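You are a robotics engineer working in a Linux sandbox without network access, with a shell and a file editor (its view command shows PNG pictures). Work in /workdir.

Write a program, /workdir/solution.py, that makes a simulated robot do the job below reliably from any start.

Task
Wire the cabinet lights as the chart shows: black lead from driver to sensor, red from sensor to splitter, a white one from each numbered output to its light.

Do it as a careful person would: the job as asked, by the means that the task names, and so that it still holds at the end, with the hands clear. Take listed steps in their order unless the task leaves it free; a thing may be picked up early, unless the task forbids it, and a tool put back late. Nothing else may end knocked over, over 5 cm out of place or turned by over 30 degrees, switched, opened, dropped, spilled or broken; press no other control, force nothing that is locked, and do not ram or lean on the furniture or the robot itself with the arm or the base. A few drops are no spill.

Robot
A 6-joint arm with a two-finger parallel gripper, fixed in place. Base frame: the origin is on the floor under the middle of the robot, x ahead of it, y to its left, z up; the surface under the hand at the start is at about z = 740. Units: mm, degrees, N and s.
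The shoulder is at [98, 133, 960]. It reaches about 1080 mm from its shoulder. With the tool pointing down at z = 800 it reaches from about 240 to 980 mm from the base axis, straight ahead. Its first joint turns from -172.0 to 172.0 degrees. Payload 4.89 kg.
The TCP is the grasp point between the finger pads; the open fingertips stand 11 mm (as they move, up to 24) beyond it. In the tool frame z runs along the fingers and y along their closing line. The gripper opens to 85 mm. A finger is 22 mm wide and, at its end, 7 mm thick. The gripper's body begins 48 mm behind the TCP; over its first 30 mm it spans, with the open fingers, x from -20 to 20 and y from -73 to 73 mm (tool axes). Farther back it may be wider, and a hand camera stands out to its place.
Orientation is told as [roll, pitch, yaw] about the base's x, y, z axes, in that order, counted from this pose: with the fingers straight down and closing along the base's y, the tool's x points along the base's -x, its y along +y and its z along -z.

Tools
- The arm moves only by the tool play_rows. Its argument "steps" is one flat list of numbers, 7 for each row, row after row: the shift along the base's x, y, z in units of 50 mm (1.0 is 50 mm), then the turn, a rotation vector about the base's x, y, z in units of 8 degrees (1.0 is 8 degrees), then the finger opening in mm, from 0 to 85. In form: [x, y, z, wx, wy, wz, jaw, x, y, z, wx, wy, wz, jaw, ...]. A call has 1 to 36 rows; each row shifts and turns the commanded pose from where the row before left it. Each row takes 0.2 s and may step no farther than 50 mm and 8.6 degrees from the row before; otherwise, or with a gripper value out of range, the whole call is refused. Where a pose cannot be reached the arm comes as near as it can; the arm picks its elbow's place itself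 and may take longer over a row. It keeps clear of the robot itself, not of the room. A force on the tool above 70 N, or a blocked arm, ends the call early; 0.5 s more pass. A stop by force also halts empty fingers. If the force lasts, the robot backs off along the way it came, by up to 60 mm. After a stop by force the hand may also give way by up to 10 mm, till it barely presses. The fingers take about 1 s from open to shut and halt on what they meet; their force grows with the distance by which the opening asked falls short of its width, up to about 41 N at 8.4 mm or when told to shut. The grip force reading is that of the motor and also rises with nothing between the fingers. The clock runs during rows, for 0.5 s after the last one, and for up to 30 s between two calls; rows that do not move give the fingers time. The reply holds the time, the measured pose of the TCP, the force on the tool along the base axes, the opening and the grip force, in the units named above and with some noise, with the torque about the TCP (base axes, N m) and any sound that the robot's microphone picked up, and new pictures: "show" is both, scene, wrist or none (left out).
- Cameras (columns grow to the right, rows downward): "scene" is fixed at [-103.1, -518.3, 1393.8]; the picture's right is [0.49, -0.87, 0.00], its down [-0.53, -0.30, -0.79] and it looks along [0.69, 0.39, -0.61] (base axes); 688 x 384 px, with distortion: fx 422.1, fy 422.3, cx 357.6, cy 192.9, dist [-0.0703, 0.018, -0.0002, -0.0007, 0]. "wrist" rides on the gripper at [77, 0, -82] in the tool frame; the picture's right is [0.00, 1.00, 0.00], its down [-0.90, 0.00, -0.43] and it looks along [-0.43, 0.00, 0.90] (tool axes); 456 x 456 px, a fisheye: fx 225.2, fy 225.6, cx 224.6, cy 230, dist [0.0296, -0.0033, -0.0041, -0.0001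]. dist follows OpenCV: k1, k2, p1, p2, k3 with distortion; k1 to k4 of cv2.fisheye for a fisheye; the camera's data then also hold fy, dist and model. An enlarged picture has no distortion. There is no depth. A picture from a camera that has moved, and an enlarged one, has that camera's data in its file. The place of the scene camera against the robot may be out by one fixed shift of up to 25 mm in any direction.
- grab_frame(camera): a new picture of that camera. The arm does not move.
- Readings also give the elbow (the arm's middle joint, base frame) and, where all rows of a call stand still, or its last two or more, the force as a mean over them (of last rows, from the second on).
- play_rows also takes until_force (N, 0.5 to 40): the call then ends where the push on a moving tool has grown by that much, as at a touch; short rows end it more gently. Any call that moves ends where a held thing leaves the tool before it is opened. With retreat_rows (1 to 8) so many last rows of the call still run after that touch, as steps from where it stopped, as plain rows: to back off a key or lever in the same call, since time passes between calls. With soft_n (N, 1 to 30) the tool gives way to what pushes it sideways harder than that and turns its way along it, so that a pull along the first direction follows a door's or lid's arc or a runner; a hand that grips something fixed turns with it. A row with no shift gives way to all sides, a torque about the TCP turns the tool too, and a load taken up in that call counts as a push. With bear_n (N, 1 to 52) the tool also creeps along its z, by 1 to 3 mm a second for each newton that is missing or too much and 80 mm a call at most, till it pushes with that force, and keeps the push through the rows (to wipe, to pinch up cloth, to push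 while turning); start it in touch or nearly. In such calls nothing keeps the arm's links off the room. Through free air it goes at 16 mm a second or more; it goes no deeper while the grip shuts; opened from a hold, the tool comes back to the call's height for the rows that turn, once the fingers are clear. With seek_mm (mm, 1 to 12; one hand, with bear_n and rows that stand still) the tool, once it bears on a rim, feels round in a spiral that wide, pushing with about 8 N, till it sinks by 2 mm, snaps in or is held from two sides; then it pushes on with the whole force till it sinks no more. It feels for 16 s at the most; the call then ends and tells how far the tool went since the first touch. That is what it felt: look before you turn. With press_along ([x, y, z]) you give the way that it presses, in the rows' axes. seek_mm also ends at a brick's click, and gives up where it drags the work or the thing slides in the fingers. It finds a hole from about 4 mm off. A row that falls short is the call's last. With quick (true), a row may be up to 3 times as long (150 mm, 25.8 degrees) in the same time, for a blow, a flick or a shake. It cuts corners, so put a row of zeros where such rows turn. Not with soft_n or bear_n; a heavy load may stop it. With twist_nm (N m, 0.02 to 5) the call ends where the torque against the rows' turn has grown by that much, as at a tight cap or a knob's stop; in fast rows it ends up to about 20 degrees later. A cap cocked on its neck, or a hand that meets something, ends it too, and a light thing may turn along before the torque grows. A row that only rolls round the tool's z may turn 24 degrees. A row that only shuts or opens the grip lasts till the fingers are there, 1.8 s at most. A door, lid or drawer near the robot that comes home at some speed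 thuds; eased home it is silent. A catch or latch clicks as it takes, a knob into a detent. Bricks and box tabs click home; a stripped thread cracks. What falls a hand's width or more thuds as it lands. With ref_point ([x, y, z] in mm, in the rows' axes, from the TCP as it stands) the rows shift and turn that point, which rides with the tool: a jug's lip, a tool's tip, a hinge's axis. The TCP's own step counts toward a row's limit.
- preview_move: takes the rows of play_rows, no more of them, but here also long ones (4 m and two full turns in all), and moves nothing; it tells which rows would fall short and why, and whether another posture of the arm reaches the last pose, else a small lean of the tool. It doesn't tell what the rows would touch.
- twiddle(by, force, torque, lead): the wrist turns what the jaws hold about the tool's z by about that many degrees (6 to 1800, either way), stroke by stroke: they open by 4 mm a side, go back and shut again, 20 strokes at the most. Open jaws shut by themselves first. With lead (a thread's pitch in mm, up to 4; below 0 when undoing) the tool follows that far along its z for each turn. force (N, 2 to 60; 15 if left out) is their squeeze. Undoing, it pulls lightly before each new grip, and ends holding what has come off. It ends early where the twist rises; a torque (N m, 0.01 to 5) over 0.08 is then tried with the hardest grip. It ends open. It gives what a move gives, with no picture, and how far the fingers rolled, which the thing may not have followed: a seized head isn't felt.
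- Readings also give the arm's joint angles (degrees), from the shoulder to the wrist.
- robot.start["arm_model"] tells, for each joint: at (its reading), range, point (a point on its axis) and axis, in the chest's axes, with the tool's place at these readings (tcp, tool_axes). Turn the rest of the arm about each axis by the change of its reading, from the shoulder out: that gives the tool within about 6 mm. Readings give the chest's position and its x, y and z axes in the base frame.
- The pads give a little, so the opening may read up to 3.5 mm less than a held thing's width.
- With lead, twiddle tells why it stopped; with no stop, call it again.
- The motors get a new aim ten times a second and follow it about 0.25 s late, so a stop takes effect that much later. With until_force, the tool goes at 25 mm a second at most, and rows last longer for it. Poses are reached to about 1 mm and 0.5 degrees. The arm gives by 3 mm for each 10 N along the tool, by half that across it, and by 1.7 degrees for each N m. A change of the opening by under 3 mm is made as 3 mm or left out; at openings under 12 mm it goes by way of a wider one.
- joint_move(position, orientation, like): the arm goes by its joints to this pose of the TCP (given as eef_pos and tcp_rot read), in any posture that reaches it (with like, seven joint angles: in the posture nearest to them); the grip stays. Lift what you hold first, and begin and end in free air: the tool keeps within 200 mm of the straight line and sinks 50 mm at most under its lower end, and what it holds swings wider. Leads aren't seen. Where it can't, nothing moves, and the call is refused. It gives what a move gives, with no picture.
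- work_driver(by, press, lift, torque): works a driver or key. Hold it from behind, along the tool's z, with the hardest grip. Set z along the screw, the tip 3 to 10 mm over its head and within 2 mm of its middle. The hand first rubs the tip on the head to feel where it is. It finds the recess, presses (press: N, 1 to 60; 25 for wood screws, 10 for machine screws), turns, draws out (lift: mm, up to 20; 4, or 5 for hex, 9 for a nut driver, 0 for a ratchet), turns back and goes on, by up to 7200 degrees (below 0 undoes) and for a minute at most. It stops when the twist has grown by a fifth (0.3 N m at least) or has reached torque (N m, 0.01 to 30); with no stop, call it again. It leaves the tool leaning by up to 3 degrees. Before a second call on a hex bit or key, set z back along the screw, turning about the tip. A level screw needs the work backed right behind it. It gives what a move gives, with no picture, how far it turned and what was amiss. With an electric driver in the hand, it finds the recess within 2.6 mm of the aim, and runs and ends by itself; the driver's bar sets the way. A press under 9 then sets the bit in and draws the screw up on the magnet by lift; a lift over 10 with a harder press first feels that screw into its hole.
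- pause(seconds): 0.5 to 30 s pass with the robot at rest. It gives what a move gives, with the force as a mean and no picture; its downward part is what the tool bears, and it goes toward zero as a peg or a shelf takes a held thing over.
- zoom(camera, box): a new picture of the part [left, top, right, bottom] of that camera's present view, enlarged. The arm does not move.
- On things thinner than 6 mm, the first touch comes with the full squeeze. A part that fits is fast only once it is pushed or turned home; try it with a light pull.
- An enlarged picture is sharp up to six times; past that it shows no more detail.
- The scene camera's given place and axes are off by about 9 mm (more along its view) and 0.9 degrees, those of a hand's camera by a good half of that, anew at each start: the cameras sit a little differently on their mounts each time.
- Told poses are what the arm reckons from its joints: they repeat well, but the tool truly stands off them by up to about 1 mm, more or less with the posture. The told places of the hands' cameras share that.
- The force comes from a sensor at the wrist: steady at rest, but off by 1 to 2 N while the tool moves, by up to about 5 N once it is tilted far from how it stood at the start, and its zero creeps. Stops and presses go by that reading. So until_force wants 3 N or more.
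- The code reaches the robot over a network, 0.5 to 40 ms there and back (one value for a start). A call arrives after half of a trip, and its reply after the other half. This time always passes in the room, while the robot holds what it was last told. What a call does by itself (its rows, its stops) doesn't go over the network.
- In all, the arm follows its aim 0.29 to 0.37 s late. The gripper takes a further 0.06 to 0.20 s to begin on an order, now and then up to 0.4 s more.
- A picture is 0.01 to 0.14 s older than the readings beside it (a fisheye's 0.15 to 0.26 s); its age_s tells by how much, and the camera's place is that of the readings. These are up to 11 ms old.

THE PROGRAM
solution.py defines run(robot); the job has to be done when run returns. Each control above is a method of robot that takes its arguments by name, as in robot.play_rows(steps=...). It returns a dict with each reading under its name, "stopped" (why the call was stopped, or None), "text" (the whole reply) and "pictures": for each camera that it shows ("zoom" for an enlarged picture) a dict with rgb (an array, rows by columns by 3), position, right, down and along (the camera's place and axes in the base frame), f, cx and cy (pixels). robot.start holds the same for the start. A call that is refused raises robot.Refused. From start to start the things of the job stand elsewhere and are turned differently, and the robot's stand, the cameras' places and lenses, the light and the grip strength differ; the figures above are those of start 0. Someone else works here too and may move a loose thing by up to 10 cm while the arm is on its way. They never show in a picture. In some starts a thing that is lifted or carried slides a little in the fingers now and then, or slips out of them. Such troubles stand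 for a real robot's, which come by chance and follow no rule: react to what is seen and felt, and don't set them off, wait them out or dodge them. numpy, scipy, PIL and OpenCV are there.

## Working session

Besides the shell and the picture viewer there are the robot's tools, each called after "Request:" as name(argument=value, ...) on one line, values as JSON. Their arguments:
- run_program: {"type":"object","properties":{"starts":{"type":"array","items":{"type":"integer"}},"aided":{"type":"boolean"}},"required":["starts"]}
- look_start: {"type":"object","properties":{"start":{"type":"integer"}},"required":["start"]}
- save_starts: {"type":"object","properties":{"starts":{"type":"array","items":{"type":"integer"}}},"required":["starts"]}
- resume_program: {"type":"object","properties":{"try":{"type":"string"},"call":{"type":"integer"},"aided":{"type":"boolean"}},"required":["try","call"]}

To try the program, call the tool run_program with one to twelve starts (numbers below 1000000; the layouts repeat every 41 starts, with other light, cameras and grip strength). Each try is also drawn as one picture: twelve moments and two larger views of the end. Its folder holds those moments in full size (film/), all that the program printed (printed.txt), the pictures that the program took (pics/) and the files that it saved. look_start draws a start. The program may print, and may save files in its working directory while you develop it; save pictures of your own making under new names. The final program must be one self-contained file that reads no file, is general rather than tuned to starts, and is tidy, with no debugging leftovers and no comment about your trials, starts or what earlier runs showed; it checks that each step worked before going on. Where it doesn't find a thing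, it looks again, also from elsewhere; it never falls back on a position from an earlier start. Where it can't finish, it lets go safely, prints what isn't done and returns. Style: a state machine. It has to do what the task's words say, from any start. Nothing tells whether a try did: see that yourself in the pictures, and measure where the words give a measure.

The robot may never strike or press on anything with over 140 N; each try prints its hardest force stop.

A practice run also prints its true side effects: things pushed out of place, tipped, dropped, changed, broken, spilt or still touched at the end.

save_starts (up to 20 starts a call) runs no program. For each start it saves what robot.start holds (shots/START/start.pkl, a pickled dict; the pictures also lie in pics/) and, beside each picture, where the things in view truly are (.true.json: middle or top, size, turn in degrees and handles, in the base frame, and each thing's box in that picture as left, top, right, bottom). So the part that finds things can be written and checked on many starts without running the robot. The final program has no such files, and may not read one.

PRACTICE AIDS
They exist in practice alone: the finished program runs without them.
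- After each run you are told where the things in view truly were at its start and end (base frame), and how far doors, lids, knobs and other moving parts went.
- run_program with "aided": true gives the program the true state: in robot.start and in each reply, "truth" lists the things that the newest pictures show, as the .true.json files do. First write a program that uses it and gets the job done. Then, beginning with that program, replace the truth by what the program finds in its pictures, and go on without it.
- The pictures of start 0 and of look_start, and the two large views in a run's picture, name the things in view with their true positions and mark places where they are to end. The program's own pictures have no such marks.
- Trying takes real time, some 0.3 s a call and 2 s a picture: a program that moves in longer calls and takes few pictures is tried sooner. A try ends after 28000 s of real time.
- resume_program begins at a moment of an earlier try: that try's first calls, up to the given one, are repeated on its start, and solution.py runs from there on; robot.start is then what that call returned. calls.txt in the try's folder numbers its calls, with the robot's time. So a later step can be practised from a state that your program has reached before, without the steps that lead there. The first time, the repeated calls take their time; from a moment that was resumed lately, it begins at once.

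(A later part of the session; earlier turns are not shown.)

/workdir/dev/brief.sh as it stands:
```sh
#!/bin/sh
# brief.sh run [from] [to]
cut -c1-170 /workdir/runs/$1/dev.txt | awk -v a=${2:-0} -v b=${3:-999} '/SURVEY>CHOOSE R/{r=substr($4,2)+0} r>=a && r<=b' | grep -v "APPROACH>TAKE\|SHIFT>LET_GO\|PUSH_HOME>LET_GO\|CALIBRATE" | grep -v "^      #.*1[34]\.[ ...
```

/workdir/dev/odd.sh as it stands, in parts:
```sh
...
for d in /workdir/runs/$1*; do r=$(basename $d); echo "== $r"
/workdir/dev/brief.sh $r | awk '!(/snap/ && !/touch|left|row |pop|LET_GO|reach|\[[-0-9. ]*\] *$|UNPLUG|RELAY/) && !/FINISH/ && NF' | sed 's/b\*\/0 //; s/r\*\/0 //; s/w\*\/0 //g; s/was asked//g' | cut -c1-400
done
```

Request:
run_program(starts=[176,177,179,180,181,183,185,186,187,188,189,190])

```text
start 176: the program ran to its end; ended at 836 s after 464 calls; force stops 0; side effects: none; picture: runs/025_start176/film.png
truly, at the start (base frame, mm): black lead middle [803.0, 32.0, 743.0]; black plug middle [885.0, 129.0, 747.0], turned -130.0 degrees; black plug middle [725.0, -67.0, 747.0], turned -110.0 degrees; red lead middle [549.0, -233.0, 743.0]; red plug middle [641.0, -131.0, 747.0], turned -119.0 degrees; red plug middle [458.0, -334.0, 747.0], turned -111.0 degrees; white lead middle [724.0, 24.0, 743.0]; white plug middle [921.0, 202.0, 747.0], turned -112.0 degrees; white plug middle [529.0, -155.0, 747.0], turned -119.0 degrees; white lead middle [550.0, -161.0, 743.0]; white plug middle [721.0, 42.0, 749.0], turned -32.0 degrees; white plug middle [365.0, -354.0, 747.0], turned 130.0 degrees; white lead middle [571.0, -64.0, 742.0]; white plug middle [732.0, 149.0, 747.0], turned -108.0 degrees; white plug middle [409.0, -276.0, 747.0], turned -115.0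 degrees; white lead middle [456.0, -50.0, 742.0]
truly, at the end (base frame, mm): black lead middle [841.0, 93.0, 765.0]; black plug middle [910.0, 116.0, 777.0], turned 176.0 degrees; black plug middle [853.0, 59.0, 777.0], turned -23.0 degrees; red lead middle [740.0, 50.0, 766.0]; red plug middle [825.0, 31.0, 777.0], turned 43.0 degrees; red plug middle [768.0, -26.0, 777.0], turned 174.0 degrees; white lead middle [494.0, -132.0, 756.0]; white plug middle [680.0, -114.0, 777.0], turned 112.0 degrees; white plug middle [471.0, -323.0, 777.0], turned -135.0 degrees; white lead middle [455.0, -184.0, 756.0]; white plug middle [655.0, -139.0, 777.0], turned -141.0 degrees; white plug middle [411.0, -383.0, 777.0], turned 164.0 degrees; white lead middle [562.0, -44.0, 757.0]; white plug middle [592.0, -202.0, 777.0], turned -17.0 degrees; white plug middle [731.0, -63.0, 777.0], turned 45.0 degrees; white lead middle [532.0, -83.0, 755.0]
END seated 12 rounds 13 real 1445

start 177: the program ran to its end; ended at 850 s after 479 calls; force stops 0; side effects: none; picture: runs/025_start177/film.png
truly, at the start (base frame, mm): black lead middle [656.0, -524.0, 743.0]; black plug middle [783.0, -518.0, 747.0], turned -162.0 degrees; black plug middle [530.0, -530.0, 747.0], turned -164.0 degrees; red lead middle [297.0, -516.0, 743.0]; red plug middle [433.0, -531.0, 747.0], turned -173.0 degrees; red plug middle [161.0, -502.0, 747.0], turned -165.0 degrees; white lead middle [572.0, -486.0, 742.0]; white plug middle [839.0, -486.0, 747.0], turned -161.0 degrees; white plug middle [306.0, -485.0, 747.0], turned -167.0 degrees; white lead middle [505.0, -441.0, 742.0]; white plug middle [771.0, -453.0, 747.0], turned -164.0 degrees; white plug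 middle [239.0, -429.0, 747.0], turned -170.0 degrees; white lead middle [555.0, -377.0, 742.0]; white plug middle [819.0, -416.0, 747.0], turned -162.0 degrees; white plug middle [294.0, -338.0, 747.0], turned -176.0 degrees; white lead middle [261.0, -397.0, 743.0]
truly, at the end (base frame, mm): black lead middle [731.0, -493.0, 769.0]; black plug middle [775.0, -562.0, 777.0], turned -2.0 degrees; black plug middle [695.0, -562.0, 777.0], turned -154.0 degrees; red lead middle [609.0, -488.0, 767.0]; red plug middle [575.0, -562.0, 777.0], turned -162.0 degrees; red plug middle [655.0, -562.0, 777.0], turned 90.0 degrees; white lead middle [417.0, -429.0, 757.0]; white plug middle [522.0, -562.0, 777.0], turned 180.0 degrees; white plug middle [325.0, -562.0, 777.0], turned 124.0 degrees; white lead middle [303.0, -442.0, 755.0]; white plug middle [450.0, -562.0, 777.0], turned 180.0 degrees; white plug middle [155.0, -562.0, 777.0], turned 141.0 degrees; white lead middle [358.0, -434.0, 756.0]; white plug middle [240.0, -562.0, 777.0], turned -85.0 degrees; white plug middle [486.0, -562.0, 777.0], turned 0.0 degrees; white lead middle [263.0, -465.0, 759.0]
END seated 12 rounds 14 real 1432

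start 179: the program ran to its end; ended at 1710 s after 877 calls; force stops 0; side effects: none; picture: runs/025_start179/film.png
truly, at the start (base frame, mm): black lead middle [463.0, -573.0, 743.0]; black plug middle [589.0, -563.0, 747.0], turned -160.0 degrees; black plug middle [336.0, -584.0, 747.0], turned -162.0 degrees; red lead middle [77.0, -554.0, 743.0]; red plug middle [214.0, -552.0, 747.0], turned -166.0 degrees; red plug middle [-59.0, -557.0, 747.0], turned -158.0 degrees; white lead middle [431.0, -526.0, 742.0]; white plug middle [697.0, -536.0, 747.0], turned -163.0 degrees; white plug middle [164.0, -515.0, 747.0], turned -170.0 degrees; white lead middle [177.0, -590.0, 742.0]; white plug middle [444.0, -592.0, 747.0], turned -161.0 degrees; white plug middle [-90.0, -589.0, 747.0], turned -168.0 degrees; white lead middle [338.0, -461.0, 742.0]; white plug middle [602.0, -425.0, 747.0], turned -134.0 degrees; white plug middle [73.0, -496.0, 747.0], turned -168.0 degrees; white lead middle [136.0, -435.0, 743.0]
truly, at the end (base frame, mm): black lead middle [583.0, -543.0, 765.0]; black plug middle [625.0, -612.0, 777.0], turned 167.0 degrees; black plug middle [545.0, -612.0, 777.0], turned -180.0 degrees; red lead middle [432.0, -562.0, 787.0]; red plug middle [505.0, -611.0, 777.0], turned -40.0 degrees; red plug middle [426.0, -611.0, 777.0], turned 163.0 degrees; white lead middle [208.0, -484.0, 755.0]; white plug middle [90.0, -612.0, 777.0], turned -59.0 degrees; white plug middle [336.0, -612.0, 777.0], turned 0.0 degrees; white lead middle [368.0, -499.0, 755.0]; white plug middle [603.0, -495.0, 753.0], turned 129.0 degrees; white plug middle [175.0, -612.0, 777.0], turned -107.0 degrees; white lead middle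 [148.0, -491.0, 755.0]; white plug middle [5.0, -612.0, 777.0], turned -178.0 degrees; white plug middle [300.0, -612.0, 777.0], turned 0.0 degrees; white lead middle [91.0, -504.0, 754.0]
END seated 11 rounds 29 real 3043

start 180: the program ran to its end; ended at 883 s after 492 calls; force stops 0; side effects: none; picture: runs/025_start180/film.png
truly, at the start (base frame, mm): black lead middle [684.0, -514.0, 743.0]; black plug middle [810.0, -510.0, 747.0], turned -163.0 degrees; black plug middle [557.0, -518.0, 747.0], turned -165.0 degrees; red lead middle [239.0, -538.0, 743.0]; red plug middle [375.0, -534.0, 747.0], turned -167.0 degrees; red plug middle [103.0, -546.0, 747.0], turned -159.0 degrees; white lead middle [481.0, -487.0, 742.0]; white plug middle [744.0, -437.0, 747.0], turned -131.0 degrees; white plug middle [222.0, -551.0, 747.0], turned -149.0 degrees; white lead middle [384.0, -421.0, 742.0]; white plug middle [649.0, -447.0, 747.0], turned -145.0 degrees; white plug middle [118.0, -390.0, 747.0], turned -169.0 degrees; white lead middle [554.0, -393.0, 742.0]; white plug middle [820.0, -386.0, 747.0], turned -160.0 degrees; white plug middle [287.0, -400.0, 747.0], turned -166.0 degrees; white lead middle [334.0, -361.0, 742.0]
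truly, at the end (base frame, mm): black lead middle [680.0, -493.0, 768.0]; black plug middle [645.0, -562.0, 777.0], turned -122.0 degrees; black plug middle [725.0, -562.0, 777.0], turned -84.0 degrees; red lead middle [558.0, -488.0, 766.0]; red plug middle [605.0, -562.0, 777.0], turned 170.0 degrees; red plug middle [525.0, -562.0, 777.0], turned -135.0 degrees; white lead middle [366.0, -429.0, 756.0]; white plug middle [275.0, -562.0, 777.0], turned -88.0 degrees; white plug middle [472.0, -561.0, 776.0], turned 0.0 degrees; white lead middle [190.0, -453.0, 756.0]; white plug middle [364.0, -562.0, 777.0], turned -180.0 degrees; white plug middle [20.0, -562.0, 777.0], turned 1.0 degrees; white lead middle [314.0, -435.0, 755.0]; white plug middle [190.0, -561.0, 777.0], turned -69.0 degrees; white plug middle [436.0, -562.0, 777.0], turned 0.0 degrees; white lead middle [254.0, -442.0, 756.0]
END seated 12 rounds 14 real 1448

start 181: the program ran to its end; ended at 847 s after 459 calls; force stops 0; side effects: none; picture: runs/025_start181/film.png
truly, at the start (base frame, mm): black lead middle [890.0, -248.0, 743.0]; black plug middle [986.0, -166.0, 747.0], turned -125.0 degrees; black plug middle [793.0, -330.0, 747.0], turned -126.0 degrees; red lead middle [572.0, -547.0, 743.0]; red plug middle [677.0, -458.0, 747.0], turned -140.0 degrees; red plug middle [467.0, -635.0, 747.0], turned -140.0 degrees; white lead middle [733.0, -317.0, 742.0]; white plug middle [886.0, -99.0, 747.0], turned -103.0 degrees; white plug middle [559.0, -517.0, 747.0], turned -118.0 degrees; white lead middle [543.0, -483.0, 742.0]; white plug middle [709.0, -274.0, 747.0], turned -110.0 degrees; white plug middle [376.0, -691.0, 747.0], turned -116.0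 degrees; white lead middle [666.0, -228.0, 742.0]; white plug middle [831.0, -18.0, 747.0], turned -109.0 degrees; white plug middle [501.0, -438.0, 747.0], turned -115.0 degrees; white lead middle [570.0, -252.0, 742.0]
truly, at the end (base frame, mm): black lead middle [865.0, -185.0, 768.0]; black plug middle [889.0, -259.0, 777.0], turned 161.0 degrees; black plug middle [945.0, -202.0, 777.0], turned 48.0 degrees; red lead middle [775.0, -268.0, 767.0]; red plug middle [804.0, -344.0, 777.0], turned 148.0 degrees; red plug middle [860.0, -287.0, 777.0], turned 35.0 degrees; white lead middle [597.0, -363.0, 757.0]; white plug middle [627.0, -521.0, 777.0], turned -21.0 degrees; white plug middle [766.0, -381.0, 777.0], turned 46.0 degrees; white lead middle [493.0, -502.0, 756.0]; white plug middle [690.0, -458.0, 777.0], turned -135.0 degrees; white plug middle [447.0, -701.0, 777.0], turned 157.0 degrees; white lead middle [565.0, -404.0, 756.0]; white plug middle [567.0, -581.0, 777.0], turned -13.0 degrees; white plug middle [741.0, -407.0, 777.0], turned 45.0 degrees; white lead middle [531.0, -449.0, 756.0]
END seated 12 rounds 13 real 1373

start 183: the program ran to its end; ended at 926 s after 517 calls; force stops 0; side effects: none; picture: runs/025_start183/film.png
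truly, at the start (base frame, mm): black lead middle [633.0, -574.0, 743.0]; black plug middle [757.0, -601.0, 747.0], turned -177.0 degrees; black plug middle [510.0, -546.0, 747.0], turned 177.0 degrees; red lead middle [320.0, -522.0, 743.0]; red plug middle [455.0, -501.0, 747.0], turned -158.0 degrees; red plug middle [185.0, -544.0, 747.0], turned -150.0 degrees; white lead middle [514.0, -558.0, 743.0]; white plug middle [779.0, -532.0, 747.0], turned -172.0 degrees; white plug middle [248.0, -584.0, 747.0], turned 162.0 degrees; white lead middle [331.0, -602.0, 742.0]; white plug middle [598.0, -591.0, 747.0], turned -159.0 degrees; white plug middle [65.0, -612.0, 747.0], turned -165.0 degrees; white lead middle [592.0, -503.0, 742.0]; white plug middle [851.0, -568.0, 747.0], turned -115.0 degrees; white plug middle [334.0, -438.0, 747.0], turned 126.0 degrees; white lead middle [291.0, -437.0, 742.0]
truly, at the end (base frame, mm): black lead middle [730.0, -543.0, 770.0]; black plug middle [695.0, -612.0, 777.0], turned 6.0 degrees; black plug middle [775.0, -612.0, 777.0], turned 179.0 degrees; red lead middle [587.0, -555.0, 796.0]; red plug middle [575.0, -611.0, 776.0], turned -52.0 degrees; red plug middle [655.0, -612.0, 777.0], turned 141.0 degrees; white lead middle [306.0, -492.0, 755.0]; white plug middle [450.0, -612.0, 777.0], turned -180.0 degrees; white plug middle [155.0, -611.0, 777.0], turned -11.0 degrees; white lead middle [412.0, -482.0, 756.0]; white plug middle [325.0, -612.0, 777.0], turned -180.0 degrees; white plug middle [522.0, -612.0, 777.0], turned 42.0 degrees; white lead middle [360.0, -484.0, 754.0]; white plug middle [240.0, -612.0, 777.0], turned -39.0 degrees; white plug middle [486.0, -612.0, 777.0], turned 134.0 degrees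; white lead middle [244.0, -507.0, 758.0]
END seated 12 rounds 15 real 1591

start 185: the program ran to its end; ended at 1554 s after 767 calls; force stops 35, the hardest at 83 N; side effects: none; picture: runs/025_start185/film.png
truly, at the start (base frame, mm): black lead middle [511.0, -589.0, 743.0]; black plug middle [636.0, -570.0, 747.0], turned -157.0 degrees; black plug middle [386.0, -607.0, 747.0], turned -158.0 degrees; red lead middle [120.0, -552.0, 743.0]; red plug middle [256.0, -540.0, 747.0], turned -162.0 degrees; red plug middle [-16.0, -564.0, 747.0], turned -154.0 degrees; white lead middle [413.0, -512.0, 742.0]; white plug middle [679.0, -512.0, 747.0], turned -161.0 degrees; white plug middle [146.0, -513.0, 747.0], turned -167.0 degrees; white lead middle [336.0, -480.0, 742.0]; white plug middle [603.0, -473.0, 747.0], turned -158.0 degrees; white plug middle [70.0, -486.0, 747.0], turned -133.0 degrees; white lead middle [518.0, -450.0, 742.0]; white plug middle [785.0, -445.0, 747.0], turned -160.0 degrees; white plug middle [252.0, -455.0, 747.0], turned -166.0 degrees; white lead middle [144.0, -472.0, 742.0]
truly, at the end (base frame, mm): black lead middle [631.0, -542.0, 770.0]; black plug middle [675.0, -612.0, 777.0], turned -2.0 degrees; black plug middle [595.0, -612.0, 777.0], turned 180.0 degrees; red lead middle [505.0, -542.0, 762.0]; red plug middle [555.0, -611.0, 777.0], turned 118.0 degrees; red plug middle [475.0, -611.0, 777.0], turned -180.0 degrees; white lead middle [243.0, -527.0, 759.0]; white plug middle [375.0, -505.0, 747.0], turned 105.0 degrees; white plug middle [55.0, -611.0, 777.0], turned -5.0 degrees; white lead middle [346.0, -465.0, 742.0]; white plug middle [607.0, -472.0, 747.0], turned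 -160.0 degrees; white plug middle [103.0, -393.0, 747.0], turned 120.0 degrees; white lead middle [145.0, -449.0, 743.0]; white plug middle [60.0, -541.0, 747.0], turned -148.0 degrees; white plug middle [383.0, -488.0, 747.0], turned 3.0 degrees; white lead middle [194.0, -488.0, 747.0]
END seated 5 rounds 21 real 3018

start 186: the program ran to its end; ended at 1073 s after 583 calls; force stops 0; side effects: none; picture: runs/025_start186/film.png
truly, at the start (base frame, mm): black lead middle [547.0, -620.0, 743.0]; black plug middle [673.0, -607.0, 747.0], turned -159.0 degrees; black plug middle [421.0, -632.0, 747.0], turned -161.0 degrees; red lead middle [176.0, -599.0, 743.0]; red plug middle [312.0, -587.0, 747.0], turned -161.0 degrees; red plug middle [40.0, -612.0, 747.0], turned -153.0 degrees; white lead middle [497.0, -549.0, 742.0]; white plug middle [763.0, -533.0, 747.0], turned -160.0 degrees; white plug middle [231.0, -564.0, 747.0], turned -170.0 degrees; white lead middle [367.0, -534.0, 743.0]; white plug middle [631.0, -569.0, 747.0], turned 96.0 degrees; white plug middle [101.0, -510.0, 747.0], turned -139.0 degrees; white lead middle [427.0, -527.0, 743.0]; white plug middle [691.0, -508.0, 747.0], turned -158.0 degrees; white plug middle [163.0, -546.0, 747.0], turned 175.0 degrees; white lead middle [320.0, -460.0, 742.0]
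truly, at the end (base frame, mm): black lead middle [682.0, -592.0, 771.0]; black plug middle [725.0, -662.0, 777.0], turned -4.0 degrees; black plug middle [645.0, -662.0, 778.0], turned 180.0 degrees; red lead middle [559.0, -588.0, 767.0]; red plug middle [525.0, -662.0, 777.0], turned -90.0 degrees; red plug middle [605.0, -662.0, 777.0], turned 92.0 degrees; white lead middle [366.0, -529.0, 757.0]; white plug middle [275.0, -662.0, 777.0], turned -87.0 degrees; white plug middle [472.0, -662.0, 777.0], turned 0.0 degrees; white lead middle [197.0, -557.0, 757.0]; white plug middle [364.0, -662.0, 777.0], turned 132.0 degrees; white plug middle [20.0, -662.0, 777.0], turned 108.0 degrees; white lead middle [315.0, -535.0, 756.0]; white plug middle [190.0, -662.0, 777.0], turned -56.0 degrees; white plug middle [436.0, -662.0, 777.0], turned 0.0 degrees; white lead middle [252.0, -542.0, 755.0]
END seated 12 rounds 16 real 1746

start 187: the program ran to its end; ended at 823 s after 454 calls; force stops 0; side effects: none; picture: runs/025_start187/film.png
truly, at the start (base frame, mm): black lead middle [718.0, -478.0, 743.0]; black plug middle [840.0, -513.0, 747.0], turned -70.0 degrees; black plug middle [596.0, -442.0, 747.0], turned -88.0 degrees; red lead middle [277.0, -494.0, 744.0]; red plug middle [414.0, -507.0, 747.0], turned 169.0 degrees; red plug middle [141.0, -495.0, 747.0], turned -7.0 degrees; white lead middle [586.0, -466.0, 742.0]; white plug middle [850.0, -433.0, 747.0], turned -159.0 degrees; white plug middle [323.0, -511.0, 747.0], turned 4.0 degrees; white lead middle [431.0, -359.0, 742.0]; white plug middle [697.0, -383.0, 747.0], turned 135.0 degrees; white plug middle [165.0, -340.0, 747.0], turned 179.0 degrees;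 white lead middle [385.0, -445.0, 743.0]; white plug middle [644.0, -485.0, 747.0], turned -164.0 degrees; white plug middle [123.0, -424.0, 747.0], turned 178.0 degrees; white lead middle [460.0, -359.0, 743.0]
truly, at the end (base frame, mm): black lead middle [730.0, -443.0, 769.0]; black plug middle [695.0, -512.0, 777.0], turned -76.0 degrees; black plug middle [775.0, -512.0, 777.0], turned 95.0 degrees; red lead middle [609.0, -438.0, 767.0]; red plug middle [575.0, -512.0, 777.0], turned 111.0 degrees; red plug middle [655.0, -511.0, 777.0], turned -4.0 degrees; white lead middle [418.0, -379.0, 755.0]; white plug middle [325.0, -512.0, 777.0], turned -68.0 degrees; white plug middle [522.0, -512.0, 777.0], turned 155.0 degrees; white lead middle [358.0, -384.0, 756.0]; white plug middle [240.0, -512.0, 777.0], turned -21.0 degrees; white plug middle [486.0, -512.0, 777.0], turned 0.0 degrees; white lead middle [240.0, -403.0, 755.0]; white plug middle [414.0, -512.0, 777.0], turned -180.0 degrees; white plug middle [70.0, -511.0, 776.0], turned 13.0 degrees; white lead middle [300.0, -392.0, 756.0]
END seated 12 rounds 13 real 1407

start 188: the program ran to its end; ended at 842 s after 471 calls; force stops 0; side effects: none; picture: runs/025_start188/film.png
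truly, at the start (base frame, mm): black lead middle [609.0, -641.0, 743.0]; black plug middle [735.0, -628.0, 747.0], turned -143.0 degrees; black plug middle [482.0, -650.0, 747.0], turned -167.0 degrees; red lead middle [195.0, -596.0, 743.0]; red plug middle [332.0, -591.0, 747.0], turned -164.0 degrees; red plug middle [59.0, -602.0, 747.0], turned -156.0 degrees; white lead middle [502.0, -658.0, 742.0]; white plug middle [770.0, -662.0, 747.0], turned 38.0 degrees; white plug middle [235.0, -648.0, 749.0], turned -79.0 degrees; white lead middle [306.0, -633.0, 742.0]; white plug middle [573.0, -631.0, 747.0], turned -157.0 degrees; white plug middle [39.0, -635.0, 747.0], turned -163.0 degrees; white lead middle [423.0, -547.0, 742.0]; white plug middle [690.0, -541.0, 747.0], turned -160.0 degrees; white plug middle [156.0, -554.0, 747.0], turned -166.0 degrees; white lead middle [280.0, -471.0, 742.0]
truly, at the end (base frame, mm): black lead middle [681.0, -593.0, 768.0]; black plug middle [725.0, -662.0, 777.0], turned -1.0 degrees; black plug middle [645.0, -662.0, 777.0], turned 88.0 degrees; red lead middle [558.0, -588.0, 767.0]; red plug middle [525.0, -662.0, 777.0], turned -18.0 degrees; red plug middle [605.0, -662.0, 777.0], turned 46.0 degrees; white lead middle [257.0, -542.0, 755.0]; white plug middle [400.0, -661.0, 776.0], turned -180.0 degrees; white plug middle [105.0, -662.0, 777.0], turned 2.0 degrees; white lead middle [191.0, -554.0, 756.0]; white plug middle [364.0, -662.0, 777.0], turned -180.0 degrees; white plug middle [20.0, -662.0, 777.0], turned 2.0 degrees; white lead middle [366.0, -529.0, 757.0]; white plug middle [275.0, -662.0, 777.0], turned 2.0 degrees; white plug middle [472.0, -662.0, 777.0], turned 0.0 degrees; white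 lead middle [317.0, -535.0, 756.0]
END seated 12 rounds 13 real 1472

start 189: the program ran to its end; ended at 864 s after 486 calls; force stops 0; side effects: none; picture: runs/025_start189/film.png
truly, at the start (base frame, mm): black lead middle [608.0, -621.0, 743.0]; black plug middle [735.0, -620.0, 747.0], turned -165.0 degrees; black plug middle [481.0, -620.0, 747.0], turned -167.0 degrees; red lead middle [136.0, -628.0, 743.0]; red plug middle [271.0, -613.0, 747.0], turned -172.0 degrees; red plug middle [0.0, -643.0, 747.0], turned -140.0 degrees; white lead middle [331.0, -569.0, 742.0]; white plug middle [598.0, -574.0, 747.0], turned -162.0 degrees; white plug middle [65.0, -564.0, 747.0], turned -168.0 degrees; white lead middle [264.0, -623.0, 742.0]; white plug middle [528.0, -657.0, 747.0], turned -168.0 degrees; white plug middle [-1.0, -589.0, 747.0], turned -177.0 degrees; white lead middle [397.0, -473.0, 742.0]; white plug middle [635.0, -487.0, 747.0], turned -178.0 degrees; white plug middle [144.0, -510.0, 747.0], turned -169.0 degrees; white lead middle [383.0, -451.0, 743.0]
truly, at the end (base frame, mm): black lead middle [631.0, -593.0, 769.0]; black plug middle [595.0, -662.0, 777.0], turned -67.0 degrees; black plug middle [675.0, -662.0, 777.0], turned 72.0 degrees; red lead middle [508.0, -588.0, 765.0]; red plug middle [555.0, -662.0, 777.0], turned -85.0 degrees; red plug middle [475.0, -662.0, 777.0], turned 82.0 degrees; white lead middle [141.0, -554.0, 755.0]; white plug middle [314.0, -662.0, 777.0], turned -180.0 degrees; white plug middle [-30.0, -662.0, 777.0], turned 2.0 degrees; white lead middle [327.0, -531.0, 758.0]; white plug middle [225.0, -662.0, 777.0], turned -64.0 degrees; white plug middle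 [422.0, -662.0, 777.0], turned 0.0 degrees; white lead middle [258.0, -534.0, 756.0]; white plug middle [140.0, -662.0, 777.0], turned -71.0 degrees; white plug middle [386.0, -661.0, 776.0], turned 0.0 degrees; white lead middle [204.0, -542.0, 757.0]
END seated 12 rounds 14 real 1511

start 190: the program ran to its end; ended at 811 s after 458 calls; force stops 0; side effects: none; picture: runs/025_start190/film.png
truly, at the start (base frame, mm): black lead middle [606.0, -514.0, 743.0]; black plug middle [732.0, -526.0, 747.0], turned -171.0 degrees; black plug middle [480.0, -502.0, 747.0], turned -172.0 degrees; red lead middle [159.0, -530.0, 743.0]; red plug middle [295.0, -522.0, 747.0], turned -163.0 degrees; red plug middle [22.0, -539.0, 747.0], turned -155.0 degrees; white lead middle [398.0, -467.0, 742.0]; white plug middle [664.0, -466.0, 747.0], turned -161.0 degrees; white plug middle [131.0, -468.0, 747.0], turned -167.0 degrees; white lead middle [255.0, -446.0, 742.0]; white plug middle [521.0, -429.0, 747.0], turned -157.0 degrees; white plug middle [-11.0, -463.0, 747.0], turned -164.0 degrees; white lead middle [416.0, -379.0, 743.0]; white plug middle [673.0, -371.0, 747.0], turned 161.0 degrees; white plug middle [155.0, -394.0, 747.0], turned -71.0 degrees; white lead middle [344.0, -389.0, 744.0]
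truly, at the end (base frame, mm): black lead middle [681.0, -493.0, 768.0]; black plug middle [645.0, -562.0, 777.0], turned -84.0 degrees; black plug middle [725.0, -562.0, 777.0], turned 85.0 degrees; red lead middle [559.0, -488.0, 766.0]; red plug middle [605.0, -562.0, 777.0], turned -102.0 degrees; red plug middle [525.0, -562.0, 777.0], turned -16.0 degrees; white lead middle [192.0, -453.0, 755.0]; white plug middle [364.0, -562.0, 777.0], turned -180.0 degrees; white plug middle [20.0, -562.0, 777.0], turned 1.0 degrees; white lead middle [366.0, -429.0, 756.0]; white plug middle [275.0, -562.0, 777.0], turned -2.0 degrees; white plug middle [472.0, -562.0, 777.0], turned 0.0 degrees; white lead middle [314.0, -434.0, 757.0]; white plug middle [190.0, -562.0, 777.0], turned -82.0 degrees; white plug middle [436.0, -562.0, 777.0], turned 0.0 degrees; white lead middle [269.0, -447.0, 753.0]
END seated 12 rounds 13 real 1452
```

```bash
cd /workdir; dev/brief.sh 025_start185 | sed 's/b\*\/0 //; s/r\*\/0 //; s/w\*\/0 //g; s/was asked//g' | cut -c1-520
```

```text
#22 26s R1 b0.82/121 r0.94/127 w0.81/120 w0.81/120 w0.91/125 w0.89/125 ; driver out | flanks b [ 39. -53.] h-175 c0.4 j26 g2.0 a-2,0 ; TAKE>HOIST w14.0 z26.0 ; HOIST>LAY exp [165, -125] hang [90, 0, -30] ; #50 [ -0.1 -15.1 55.9] [ 4.8 -16.8 2.2] 14.0 snap 
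#60 93s R2 b0.81/117 r0.94/127 w0.00/93 w0.78/98 w0.80/97 w0.80/93 ; sensor in | flanks b [ 151. -133.] h30 c2.1 j26 g5.5 a-2,0 ; TAKE>SWING w14.0 z29.1 ; #80 [ 79.9 -12.6 57.9] [ 5.6 -40.9 4.5] 14.0 snap 
#90 139s R3 r0.94/127 w0.82/122 w0.81/120 w0.80/121 w0.88/124 ; sensor out | flanks r [420. -83.] h-176 c0.4 j26 g2.0 a-2,0 ; TAKE>HOIST w14.0 z25.2 ; HOIST>LAY exp [300, -125] hang [105, 0, -30] ; #118 [120. -15.3 56.8] [ 2.7 -17.6 4.6] 14.0 snap 
#128 207s R4 r0.91/123 w0.82/122 w0.81/120 w0.80/120 w0.88/124 ; splitter in | flanks r [ 297. -109.] h20 c2.1 j26 g5.5 a-2,0 ; TAKE>SWING w14.3 z30.0 ; #148 [200. -11.3 57.3] [ 4.3 -38.6 0. ] 14.0 snap 
#158 254s R5 w0.82/121 w0.79/119 w0.81/121 w0.89/124 ; light 4 | flanks w [ 271. -216.] h-166 c0.4 j26 g2.0 a-2,0 ; TAKE>HOIST w14.0 z26.9 ; HOIST>LAY exp [270, -200] hang [90, 0, -30] ; #196 [698.9 -13.5 55.9] [ 4.2 -14.3 2.8] 14.0 snap 
#206 346s R6 w0.82/81 w0.92/36 w0.82/57 w0.87/122 ; output 4 | flanks w [ 275. -191.] h126 c0.9 j26 g5.5 a-2,0 ; TAKE>SWING w14.0 z30.0 ; #223 [361.1 -13.2 60.1] [ 1.7 -20.3 1.4] 14.0 snap 
#233 391s R7 w0.82/81 w0.93/32 w0.83/117 ; light 3 | flanks w [ 530. -111.] h0 c0.4 j26 g2.0 a-2,0 ; TAKE>HOIST w14.0 z25.9 ; HOIST>LAY exp [185, -215] hang [90, 0, -30] ; #272 [620. -15.6 55.9] [ 5.5 -9.7 0.9] 14.0 snap 
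#282 483s R8 w0.93/126 w0.82/119 w0.84/99 ; output 3 | flanks w [ 241. -154.] h-58 c3.1 j26 g1.0 a-8,0 (0, -18, -12) ; TAKE>SWING w14.9 z31.1 ; #310 [ 243.3 -141.9 34.8] [ 1.1 -0.6 1.1] 14.0 2: touch  ; #311 [ 243.4 -142. 34.8] [ 1.5 -1. 1.3] 14.0 1: touch 
#319 557s R9 w0.92/19 w0.82/36 w0.87/100 ; CHOOSE>SURVEY LOOK none
#324 564s R10 w0.88/91 w0.66/89 w0.89/69 w0.00/69 ; CHOOSE>SURVEY LOOK none
#329 570s R11 w0.69/7 w0.87/17 w0.82/97 w0.96/13 ; light 4 UNPLUG | flanks w [361. -13.] h90 c0.0 j26 g0.0 a-4,0 ; TAKE>UNPLUG w14.0 z57.1 ; #334 [361.1 -72.1 56.8] [ 0.6 -1. -0.6] 14.0 pop  ; #340 [ 351.5 -100.9 409.2] [ 3.9 -0.2 -4. ] 14.0 4: touch  ; HOIST>LET_GO
#355 639s R12 w0.00/5 w0.87/32 w0.73/7 w0.84/54 ; light 4 | flanks w [335. -67.] h112 c0.9 j26 g5.5 a-2,0 ; TAKE>HOIST w14.9 z30.6 ; #366 [ 341.9 -101.5 406.3] [ 6.1 0.4 -4.9] 14.3 5: touch  ; HOIST>LET_GO
#381 704s R13 w0.00/3 w0.87/58 w0.77/3 w0.87/8 ; light 4 | flanks w [314. -67.] h5 c2.2 j26 g5.5 a-5,0 ; TAKE>HOIST w14.0 z29.5 ; #392 [325. -97.1 384. ] [ 7.1 2. -8.2] 14.0 4: touch  ; HOIST>LET_GO
#407 770s R14 w0.69/2 w0.86/95 w0.00/2 w0.84/6 ; light 4 | flanks w [ 424. -170.] h0 c0.4 j26 g2.0 a-2,0 ; TAKE>HOIST w14.0 z25.9 ; HOIST>LAY exp [255, -200] hang [90, 0, -30] ; #443 [698.8 -35.8 57. ] [-0.6 -9.9 7.1] 14.0 3: the force on the tool passed its limit at 80 N  ; #444 [698.2 -34.6 57.9] [ -2.2 -69.3 26.1] 14.0 8: the force on the tool passed its limit at 77 N  ; #445 [698.1 -33.5 58.7] [ 0.6 -8.1 6.6] 14.0 7: the force on the tool passed its limit at 78 N  ; #446 [697.7 -31.9 59. ] [ 0.4 -9.5 7.7] 14.0 
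#463 889s R15 w0.00/19 w0.77/19 w0.83/97 w0.80/43 ; light 4 | flanks w [ 274. -176.] h166 c0.9 j26 g5.5 a-2,0 ; TAKE>HOIST w14.0 z29.5 ; HOIST>LAY exp [330, -215] hang [90, 0, -30] ; #493 [695.5 -42.7 66.2] [-1.2 -1.6 5.2] 14.0 3: touch  ; LINE_UP>LET_GO
#504 981s R16 w0.00/23 w0.78/85 w0.77/23 w0.64/48 ; light 4 | flanks w [ 356. -189.] h-166 c0.4 j26 g2.0 a-2,0 ; TAKE>HOIST w14.0 z26.2 ; HOIST>LAY exp [270, -215] hang [90, 0, -30] ; #540 [697.4 -36.1 58.9] [ 0.7 -9. 6.9] 14.0 3: the force on the tool passed its limit at 80 N  ; #541 [697.3 -34.6 59.7] [ 0.9 -7.8 4.5] 14.0 7: the force on the tool passed its limit at 78 N  ; #542 [696.9 -33.1 60.5] [ 0.2 -8.5 7. ] 14.0 8: the force on the tool passed its limit at 80 N  ; #543 [696.7 -31.6 60.9] [ 1. -8. 4.8] 14.0 
#560 1097s R17 w0.65/4 w0.86/4 w0.85/12 w0.64/37 ; light 4 | flanks w [ 271. -190.] h174 c1.6 j26 g2.0 a-2,0 ; TAKE>HOIST w14.0 z25.3 ; HOIST>LAY exp [315, -170] hang [90, 0, -30] ; #590 [698.5 -44.5 63. ] [-0.4 0.3 3.9] 14.0 3: touch  ; LINE_UP>LET_GO
#601 1192s R18 w0.00/4 w0.80/57 w0.75/4 w0.51/40 ; light 4 | flanks w [ 333. -173.] h-146 c0.4 j26 g2.0 a-2,0 ; TAKE>HOIST w14.0 z26.8 ; HOIST>LAY exp [375, -215] hang [90, 0, -30] ; #635 [697.7 -36.4 59.6] [ 0.3 -8.7 5.6] 14.0 2: the force on the tool passed its limit at 78 N  ; #636 [697.2 -34.7 60.4] [ 0.2 -7.2 6.2] 14.0 7: the force on the tool passed its limit at 77 N  ; #637 [697.2 -33.1 61.2] [ 0.2 -8.4 6. ] 14.0 7: the force on the tool passed its limit at 78 N  ; #638 [696.8 -31.6 61.8] [ 0.5 -8. 6.8] 14.0
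#655 1308s R19 w0.55/3 w0.70/22 w0.86/43 w0.76/31 ; light 4 | flanks w [ 323. -223.] h-86 c0.9 j26 g1.5 a-2,0 (0, 10, 0) ; TAKE>HOIST w14.9 z29.6 ; HOIST>LAY exp [300, -155] hang [105, 0, -30] ; #689 [696.8 -35.8 60.8] [ 1.2 -7.1 4.5] 14.0 3: the force on the tool passed its limit at 76 N  ; #690 [696.4 -33.8 62.1] [ 1.3 -7.6 6.6] 14.0 7: the force on the tool passed its limit at 75 N  ; #691 [695.8 -31.7 63.5] [ 0.7 -8.5 5.2] 14.0 7: the force on the tool passed its limit at 78 N  ; #692 [695.4 -30.5 63.1] [ 0.8 -
#709 1431s R20 w0.46/21 w0.79/21 w0.85/121 w0.84/48 ; light 4 | flanks w [299. -81.] h-15 c1.3 j26 g1.0 a-2,0 (0, 18, 0) ; TAKE>HOIST w15.1 z31.1 ; #721 [ 321.4 -116. 496.4] [ 2. -0.8 0.6] 14.3 pop  ; HOIST>LAY exp [255, -215] hang [90, 0, -30] ; #735 [ 480.3 -127. 336.2] [ 0.7 -0.6 1.1] 14.0 thud  ; #758 [613.9 -73.3 64.5] [ 2.1 -0.6 0.8] 14.0 27: touch 
#766 1546s R21 w0.64/29 w0.78/24 w0.84/64 w0.95/41 ;CAPPED ;Not done: the white lead between light 4 and output 4. ;Not done: the white lead between light 3 and output 3. ;Not done: the white lead between light 2 and output 2. ;Not done: the white lead between light 1 and output 1. ;END seated 5 rounds 21
```

```bash
cd /workdir; dev/brief.sh 025_start179 3 | sed 's/b\*\/0 //; s/r\*\/0 //; s/w\*\/0 //g; s/was asked//g' | cut -c1-330
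```

```text
#85 137s R3 r0.94/127 w0.87/124 w0.92/126 w0.79/119 w0.77/118 ; sensor out | flanks r [412. -72.] h179 c0.4 j26 g2.0 a-2,0 ; TAKE>HOIST w14.1 z26.2 ; HOIST>LAY exp [315, -125] hang [105, 0, -30] ; #113 [120.6 -14.7 56.3] [ 4.7 -12.5 2.6] 14.1 snap 
#123 208s R4 r0.94/123 w0.88/124 w0.92/126 w0.89/124 w0.77/119 ; splitter in | flanks r [ 293. -114.] h28 c2.1 j26 g5.5 a-2,0 ; TAKE>SWING w14.1 z29.5 ; #138 [200.4 -16.1 59.7] [ 3.2 -8.1 2.3] 14.1 snap 
#148 249s R5 w0.75/118 w0.79/119 w0.93/126 w0.73/116 ; light 4 | flanks w [ 223. -163.] h171 c0.9 j26 g5.5 a-2,0 ; TAKE>HOIST w14.1 z28.4 ; HOIST>LAY exp [285, -200] hang [90, 0, -30] ; #184 [697. -14.5 56.9] [ -1.3 -12.2 3.3] 14.1 snap 
#194 342s R6 w0.76/118 w0.93/126 w0.79/119 w0.92/121 ; output 4 | flanks w [ 313. -206.] h172 c0.4 j26 g2.0 a-2,0 ; TAKE>SWING w14.1 z26.0 ; #210 [362. -14.9 56.3] [ 2.2 -15.2 2.6] 14.1 snap 
#220 386s R7 w0.75/118 w0.93/126 w0.79/119 ; light 3 | flanks w [ 22. -201.] h-172 c0.4 j26 g2.0 a-2,0 ; TAKE>HOIST w14.1 z25.5 ; HOIST>LAY exp [185, -215] hang [90, 0, -30] ; #259 [617.8 -14.5 55. ] [ -0.5 -10.8 1.1] 14.1 snap 
#269 483s R8 w0.76/118 w0.92/126 w0.94/126 ; output 3 | flanks w [ 194. -207.] h178 c0.4 j26 g2.0 a-2,0 ; TAKE>SWING w14.1 z25.5 ; #285 [325.9 -14. 55.6] [ 2.7 -12.5 2.8] 14.1 snap 
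#295 529s R9 w0.76/119 w0.93/127 ; light 2 | flanks w [-74. -89.] h176 c0.4 j26 g2.0 a-2,0 ; TAKE>HOIST w14.1 z26.8 ; HOIST>LAY exp [100, -200] hang [90, 0, -30] ; #334 [535.9 -14.4 56.9] [ 1.7 -12.3 3. ] 14.1 snap 
#344 626s R10 w0.74/118 w0.90/123 ; output 2 | flanks w [ 110. -189.] h164 c0.4 j26 g2.0 a-2,0 ; TAKE>SWING w14.1 z25.4 ; #360 [289.6 -14.2 55.6] [ 3. -10.6 2.5] 14.1 snap 
#370 674s R11 w0.74/118 ; light 1 RELAY | flanks w [180. -33.] h179 c4.3 j20 g1.5 a6,0 (0, -10, 0) ; TAKE>HOIST w14.1 z27.9 ; #376 [172.4 -43.8 57.7] [-2.5 0.3 -2.6] 14.1 4: touch  ; HOIST>LET_GO
#386 706s R12 w0.55/105 ; light 1 | flanks w [174. -30.] h174 c4.4 j26 g1.0 a-2,0 (0, -18, 0) ; TAKE>HOIST w15.2 z31.3 ; #393 [192.4 -61.7 144. ] [-0.4 3.5 -4.1] 14.4 5: touch  ; HOIST>LET_GO ; #395 [179.1 -47.1 58.1] [ 0.3 2.1 -1.1] 14.4 4: touch 
#404 747s R13 w0.77/119 ; light 1 RELAY | cable w [255. -50.] h164 c3.3 j14 g0.0 a0,0 run 85 ; #408 [255.2 -49.3 24.5] [-0.9 1.2 1.5] 14.1 13: touch  ; TAKE>HOIST w3.0 z24.6 ; HOIST>LAY exp [105, -200] hang [90, 0, -30] ; LAY>LET_GO ; #434 [ 446.1 -138.9 26.6] [-0.9 0.8 1.7] 2.2 22: touch 
#442 832s R14 w0.85/123 ; light 1 | flanks w [ 105. -153.] h130 c0.4 j26 g2.0 a-2,0 ; TAKE>HOIST w14.1 z27.1 ; HOIST>LAY exp [15, -200] hang [90, 0, -45] ; #485 [450.9 -14.3 57.5] [ 2.3 -20.1 4.5] 14.1 snap 
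#495 935s R15 w0.71/109 ; output 1 | flanks w [ 11. -175.] h-109 c0.4 j26 g2.0 a-2,0 ; TAKE>SWING w14.1 z25.3
#532 1025s R16 w0.66/99 ; output 1 | flanks w [ 16. -168.] h-92 c1.6 j26 g2.0 a-2,0 ; APPROACH>SURVEY [ 16. -167.7] h-92
#539 1041s R17 w0.65/100 ; light 1 UNPLUG | flanks w [450. -13.] h90 c0.0 j26 g0.0 a-4,0 ; TAKE>UNPLUG w14.1 z56.4 ; #544 [450. -72.5 56.1] [-1.3 0.9 -0.4] 14.1 pop  ; HOIST>LAY exp [75, -200] hang [90, 0, -30] ; #579 [450.7 -16.7 56.7] [ -1. -16.3 3.6] 14.1 snap 
#589 1140s R18 w0.86/111 ; CHOOSE>SURVEY LOOK none
#594 1145s R19 w0.92/118 ; CHOOSE>SURVEY LOOK none
#599 1152s R20 w0.81/103 ; light 1 UNPLUG | flanks w [450. -13.] h90 c0.0 j26 g0.0 a-4,0 ; TAKE>UNPLUG w14.1 z56.9 ; #604 [450.1 -71.7 56.3] [-1.1 1.3 -0.6] 14.1 pop  ; HOIST>LAY exp [0, -200] hang [90, 0, -45] ; #655 [450.7 -16.3 57.2] [ -1. -17.1 5.5] 14.1 snap 
#665 1274s R21 w0.78/104 ; output 1 | flanks w [ 20. -159.] h-92 c0.4 j26 g2.0 a-2,0 ; APPROACH>SURVEY [ 20.5 -159.3] h-92
#672 1290s R22 w0.78/102 ; output 1 | flanks w [ 25. -160.] h-131 c1.6 j26 g2.0 a-2,0 ; TAKE>SWING w14.1 z25.6
#709 1379s R23 w0.80/103 ; light 1 UNPLUG | flanks w [450. -13.] h90 c0.0 j26 g0.0 a-4,0 ; TAKE>UNPLUG w14.1 z55.8 ; #714 [449.6 -72.5 55.6] [-1. 0.6 -0.8] 14.1 pop  ; HOIST>LAY exp [90, -215] hang [90, 0, -30] ; #762 [450.9 -16.9 56.1] [ 0.8 -18.1 5.3] 14.1 snap 
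#772 1496s R24 w0.86/108 ; CHOOSE>SURVEY LOOK none
#777 1501s R25 w0.92/115 ; CHOOSE>SURVEY LOOK none
#782 1507s R26 w0.80/24 ; light 1 UNPLUG | flanks w [450. -13.] h90 c0.0 j26 g0.0 a-4,0 ; TAKE>UNPLUG w14.1 z57.3 ; #787 [450.6 -71.6 56.8] [-1. 1.1 -0.8] 14.1 pop  ; HOIST>LAY exp [-15, -155] hang [90, 0, -45] ; #824 [450.8 -17.2 57.4] [ -0.4 -16.5 3.6] 14.1 snap 
#834 1610s R27 w0.63/102 ; CHOOSE>SURVEY LOOK c5.9
#839 1616s R28 w0.65/105 ; output 1 | flanks w [ 11. -137.] h-126 c0.9 j26 g2.0 a-2,0 ; TAKE>SWING w14.1 z26.2
#876 1705s R29 w0.67/102 ;CAPPED ;Not done: the white lead between light 1 and output 1. ;END seated 11 rounds 29
```

```bash
cd /workdir; awk '/SURVEY>CHOOSE R5 /,/SURVEY>CHOOSE R6 /' runs/025_start185/dev.txt | cut -c1-260; awk '/SURVEY>CHOOSE R8 /,/SURVEY>CHOOSE R9 /' runs/025_start185/dev.txt | cut -c1-200;  grep -h "CALIBRATE" runs/025_start185/dev.txt runs/025_start179/dev.txt; sed -n '185,198p' runs/025_start185/calls.txt | cut -c1-200; echo; awk '/SURVEY>CHOOSE R15 /,/SURVEY>CHOOSE R16 /' runs/025_start179/dev.txt | cut -c1-160
```

```text
#158 254s SURVEY>CHOOSE R5 b*/0 r*/0 w0.82/121 w0.79/119 w0.81/121 w0.89/124
#158 254s CHOOSE>APPROACH light 4 | flanks w [ 271. -216.] h-166 c0.4 j26 g2.0 a-2,0 
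#160 263s APPROACH>TAKE [ 270.6 -215.6] h-168
#163 269s TAKE>HOIST w14.0 z26.9
#172 300s HOIST>LAY exp [270, -200] hang [90, 0, -30]
      #191 [696.7 -40.8  59.6] [ 0.9 -1.1  0.6] 14.0   
      #192 [698.6 -30.5  56.6] [ 0.4 -1.5  0.4] 14.0   
      #193 [697.8 -29.7  55.6] [ 0.5 -1.5  0.4] 14.0   
      #194 [698.8 -20.5  56.1] [ 4.2 -5.   1.2] 14.0   
      #195 [698.9 -15.7  56. ] [ 4.1 -9.8  1.6] 14.0   
      #196 [698.9 -13.5  55.9] [  4.2 -14.3   2.8] 14.0 snap  
      #197 [698.9 -13.4  56. ] [  4.1 -20.7   4.3] 14.0   
      #198 [699.  -13.7  55.8] [ 1.4 -2.5 -0.5] 14.0   
#198 340s PUSH_HOME>LET_GO 
#206 346s SURVEY>CHOOSE R6 b*/0 r*/0 w0.82/81 w0.92/36 w0.82/57 w0.87/122
#282 483s SURVEY>CHOOSE R8 b*/0 r*/0 w*/0 w0.93/126 w0.82/119 w0.84/99
#282 483s CHOOSE>APPROACH output 3 | flanks w [ 241. -154.] h-58 c3.1 j26 g1.0 a-8,0 (0, -18, -12)
#284 492s APPROACH>TAKE [ 243.3 -158.2] h-58
#287 498s TAKE>SWING w14.9 z31.1
      #293 [325.4 -48.9  65. ] [-0.3 -1.2  0.3] 14.3   
      #294 [324.1 -41.8  63.1] [ 0.4 -1.9  0. ] 14.3   
      #295 [324.1 -40.2  63. ] [ 0.  -2.2  0.5] 14.3   
      #296 [324.6 -30.6  62.5] [ 1.6 -6.3  0.9] 14.3   
      #297 [324.6 -30.3  62.9] [  2.4 -22.4   4.7] 14.3   
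      #298 [324.3 -30.2  62.8] [  3.2 -31.7   5.6] 14.3   
      #299 [324.3 -29.8  62.6] [  2.5 -37.8   6.4] 14.0   
      #300 [324.2 -28.1  61.7] [  1.9 -42.9   4.7] 14.0   
      #301 [323.8 -25.2  60.3] [  1.5 -44.1   2.4] 14.0   
      #302 [324.  -22.8  59.4] [  1.2 -43.6   1.9] 14.0   
      #303 [323.8 -15.2  58.6] [  0.9 -31.7  -2.4] 14.0   
      #304 [323.8 -15.1  58.7] [  2.4 -37.   -0.4] 14.0   
      #305 [324.5 -89.9  63. ] [ 0.7 -0.8  0.2] 14.0   
#305 529s PUSH_HOME>LET_GO 
      #310 [ 243.3 -141.9   34.8] [ 1.1 -0.6  1.1] 14.0  stopped in row 2: touch was asked; the commanded pose now lies on the row's line, as far a 
      #311 [ 243.4 -142.    34.8] [ 1.5 -1.   1.3] 14.0  stopped in row 1: touch was asked; the commanded pose now lies on the row's line, as far a 
#319 557s SURVEY>CHOOSE R9 b*/0 r*/0 w*/0 w0.92/19 w0.82/36 w0.87/100
#17 23s CALIBRATE>SURVEY (Frame(x=np.float64(674.9117108024046), y=np.float64(-625.2880992858923), heading=np.float64(-180.04601459951672), z=740.0), array([-1.9 ,  2.41, 11.64,  0.07, -0.7 , -0.14]))
#17 24s CALIBRATE>SURVEY (Frame(x=np.float64(625.8777560905733), y=np.float64(-625.185737713227), heading=np.float64(-179.9726915989773), z=740.0), array([ -0.97,  -4.18, -12.55,   0.44,  -0.13,  -0.32]))
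185 320.6 s play_rows
186 322.2 s play_rows
187 324.3 s play_rows
188 326.1 s play_rows
189 328.1 s play_rows
190 330.0 s play_rows
191 331.2 s play_rows
192 332.7 s play_rows
193 333.5 s play_rows
194 335.2 s play_rows
195 336.6 s play_rows
196 337.9 s play_rows
197 339.1 s play_rows
198 340.2 s play_rows

#495 935s SURVEY>CHOOSE R15 b*/0 r*/0 w*/0 w*/0 w*/0 w0.71/109
#495 935s CHOOSE>APPROACH output 1 | flanks w [  11. -175.] h-109 c0.4 j26 g2.0 a-2,0 
#497 944s APPROACH>TAKE [  15.9 -174.4] h-132
#500 951s TAKE>SWING w14.1 z25.3
      #506 [253.8 -39.   57.2] [-0.7  0.6 -0.1] 14.1   
      #507 [252.9 -30.2  55.4] [-0.7  0.5 -0.1] 14.1   
      #508 [252.9 -30.2  55.4] [-0.5  0.5 -0.5] 14.1   
      #509 [253.4 -21.1  55.9] [-0.8 -4.2  0.8] 14.1   
      #510 [253.3 -20.7  56.2] [  0.7 -22.1   5.4] 14.1   
      #511 [253.4 -20.7  56.4] [  1.4 -28.4   7.1] 14.1   
      #512 [253.3 -20.6  56.6] [  1.6 -36.5   9. ] 14.1   
      #513 [253.1 -17.8  56.4] [  2.7 -40.9  10.7] 14.1   
      #514 [253.2 -14.9  56.7] [  2.5 -40.6   9.8] 14.1   
      #515 [253.3 -12.2  56.9] [  2.6 -40.8  11. ] 14.1   
      #516 [253.  -10.7  56.5] [  2.9 -44.8  11.7] 14.1   
      #517 [253.  -10.6  56.6] [  3.8 -57.   14.1] 14.1   
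      #518 [253.  -80.3  56.1] [-0.8  0.9 -0.3] 14.1   
#518 991s PUSH_HOME>LET_GO 
#532 1025s SURVEY>CHOOSE R16 b*/0 r*/0 w*/0 w*/0 w*/0 w0.66/99
```

```bash
cd /workdir; cat dev/v3.py; python dev/v3.py 025_start185:8,9,10,11 025_start179:15,18,21,28
```

```text
import sys
exec(open('/workdir/dev/lib.py').read())
ims=[]
for a in sys.argv[1:]:
    d,ns=a.split(':')
    for n in ns.split(','):
        im=cv2.imread('/workdir/runs/%s/top%02d.jpg'%(d,int(n)))[:400,100:1350,::-1].copy(); cv2.putText(im,d.split('_')[1]+' R'+n,(5,60),0,0.8,(255,0,0),2)
        ims.append(cv2.resize(im,None,fx=0.72,fy=0.72,interpolation=cv2.INTER_AREA))
save('v.png',tile(ims,2))
```

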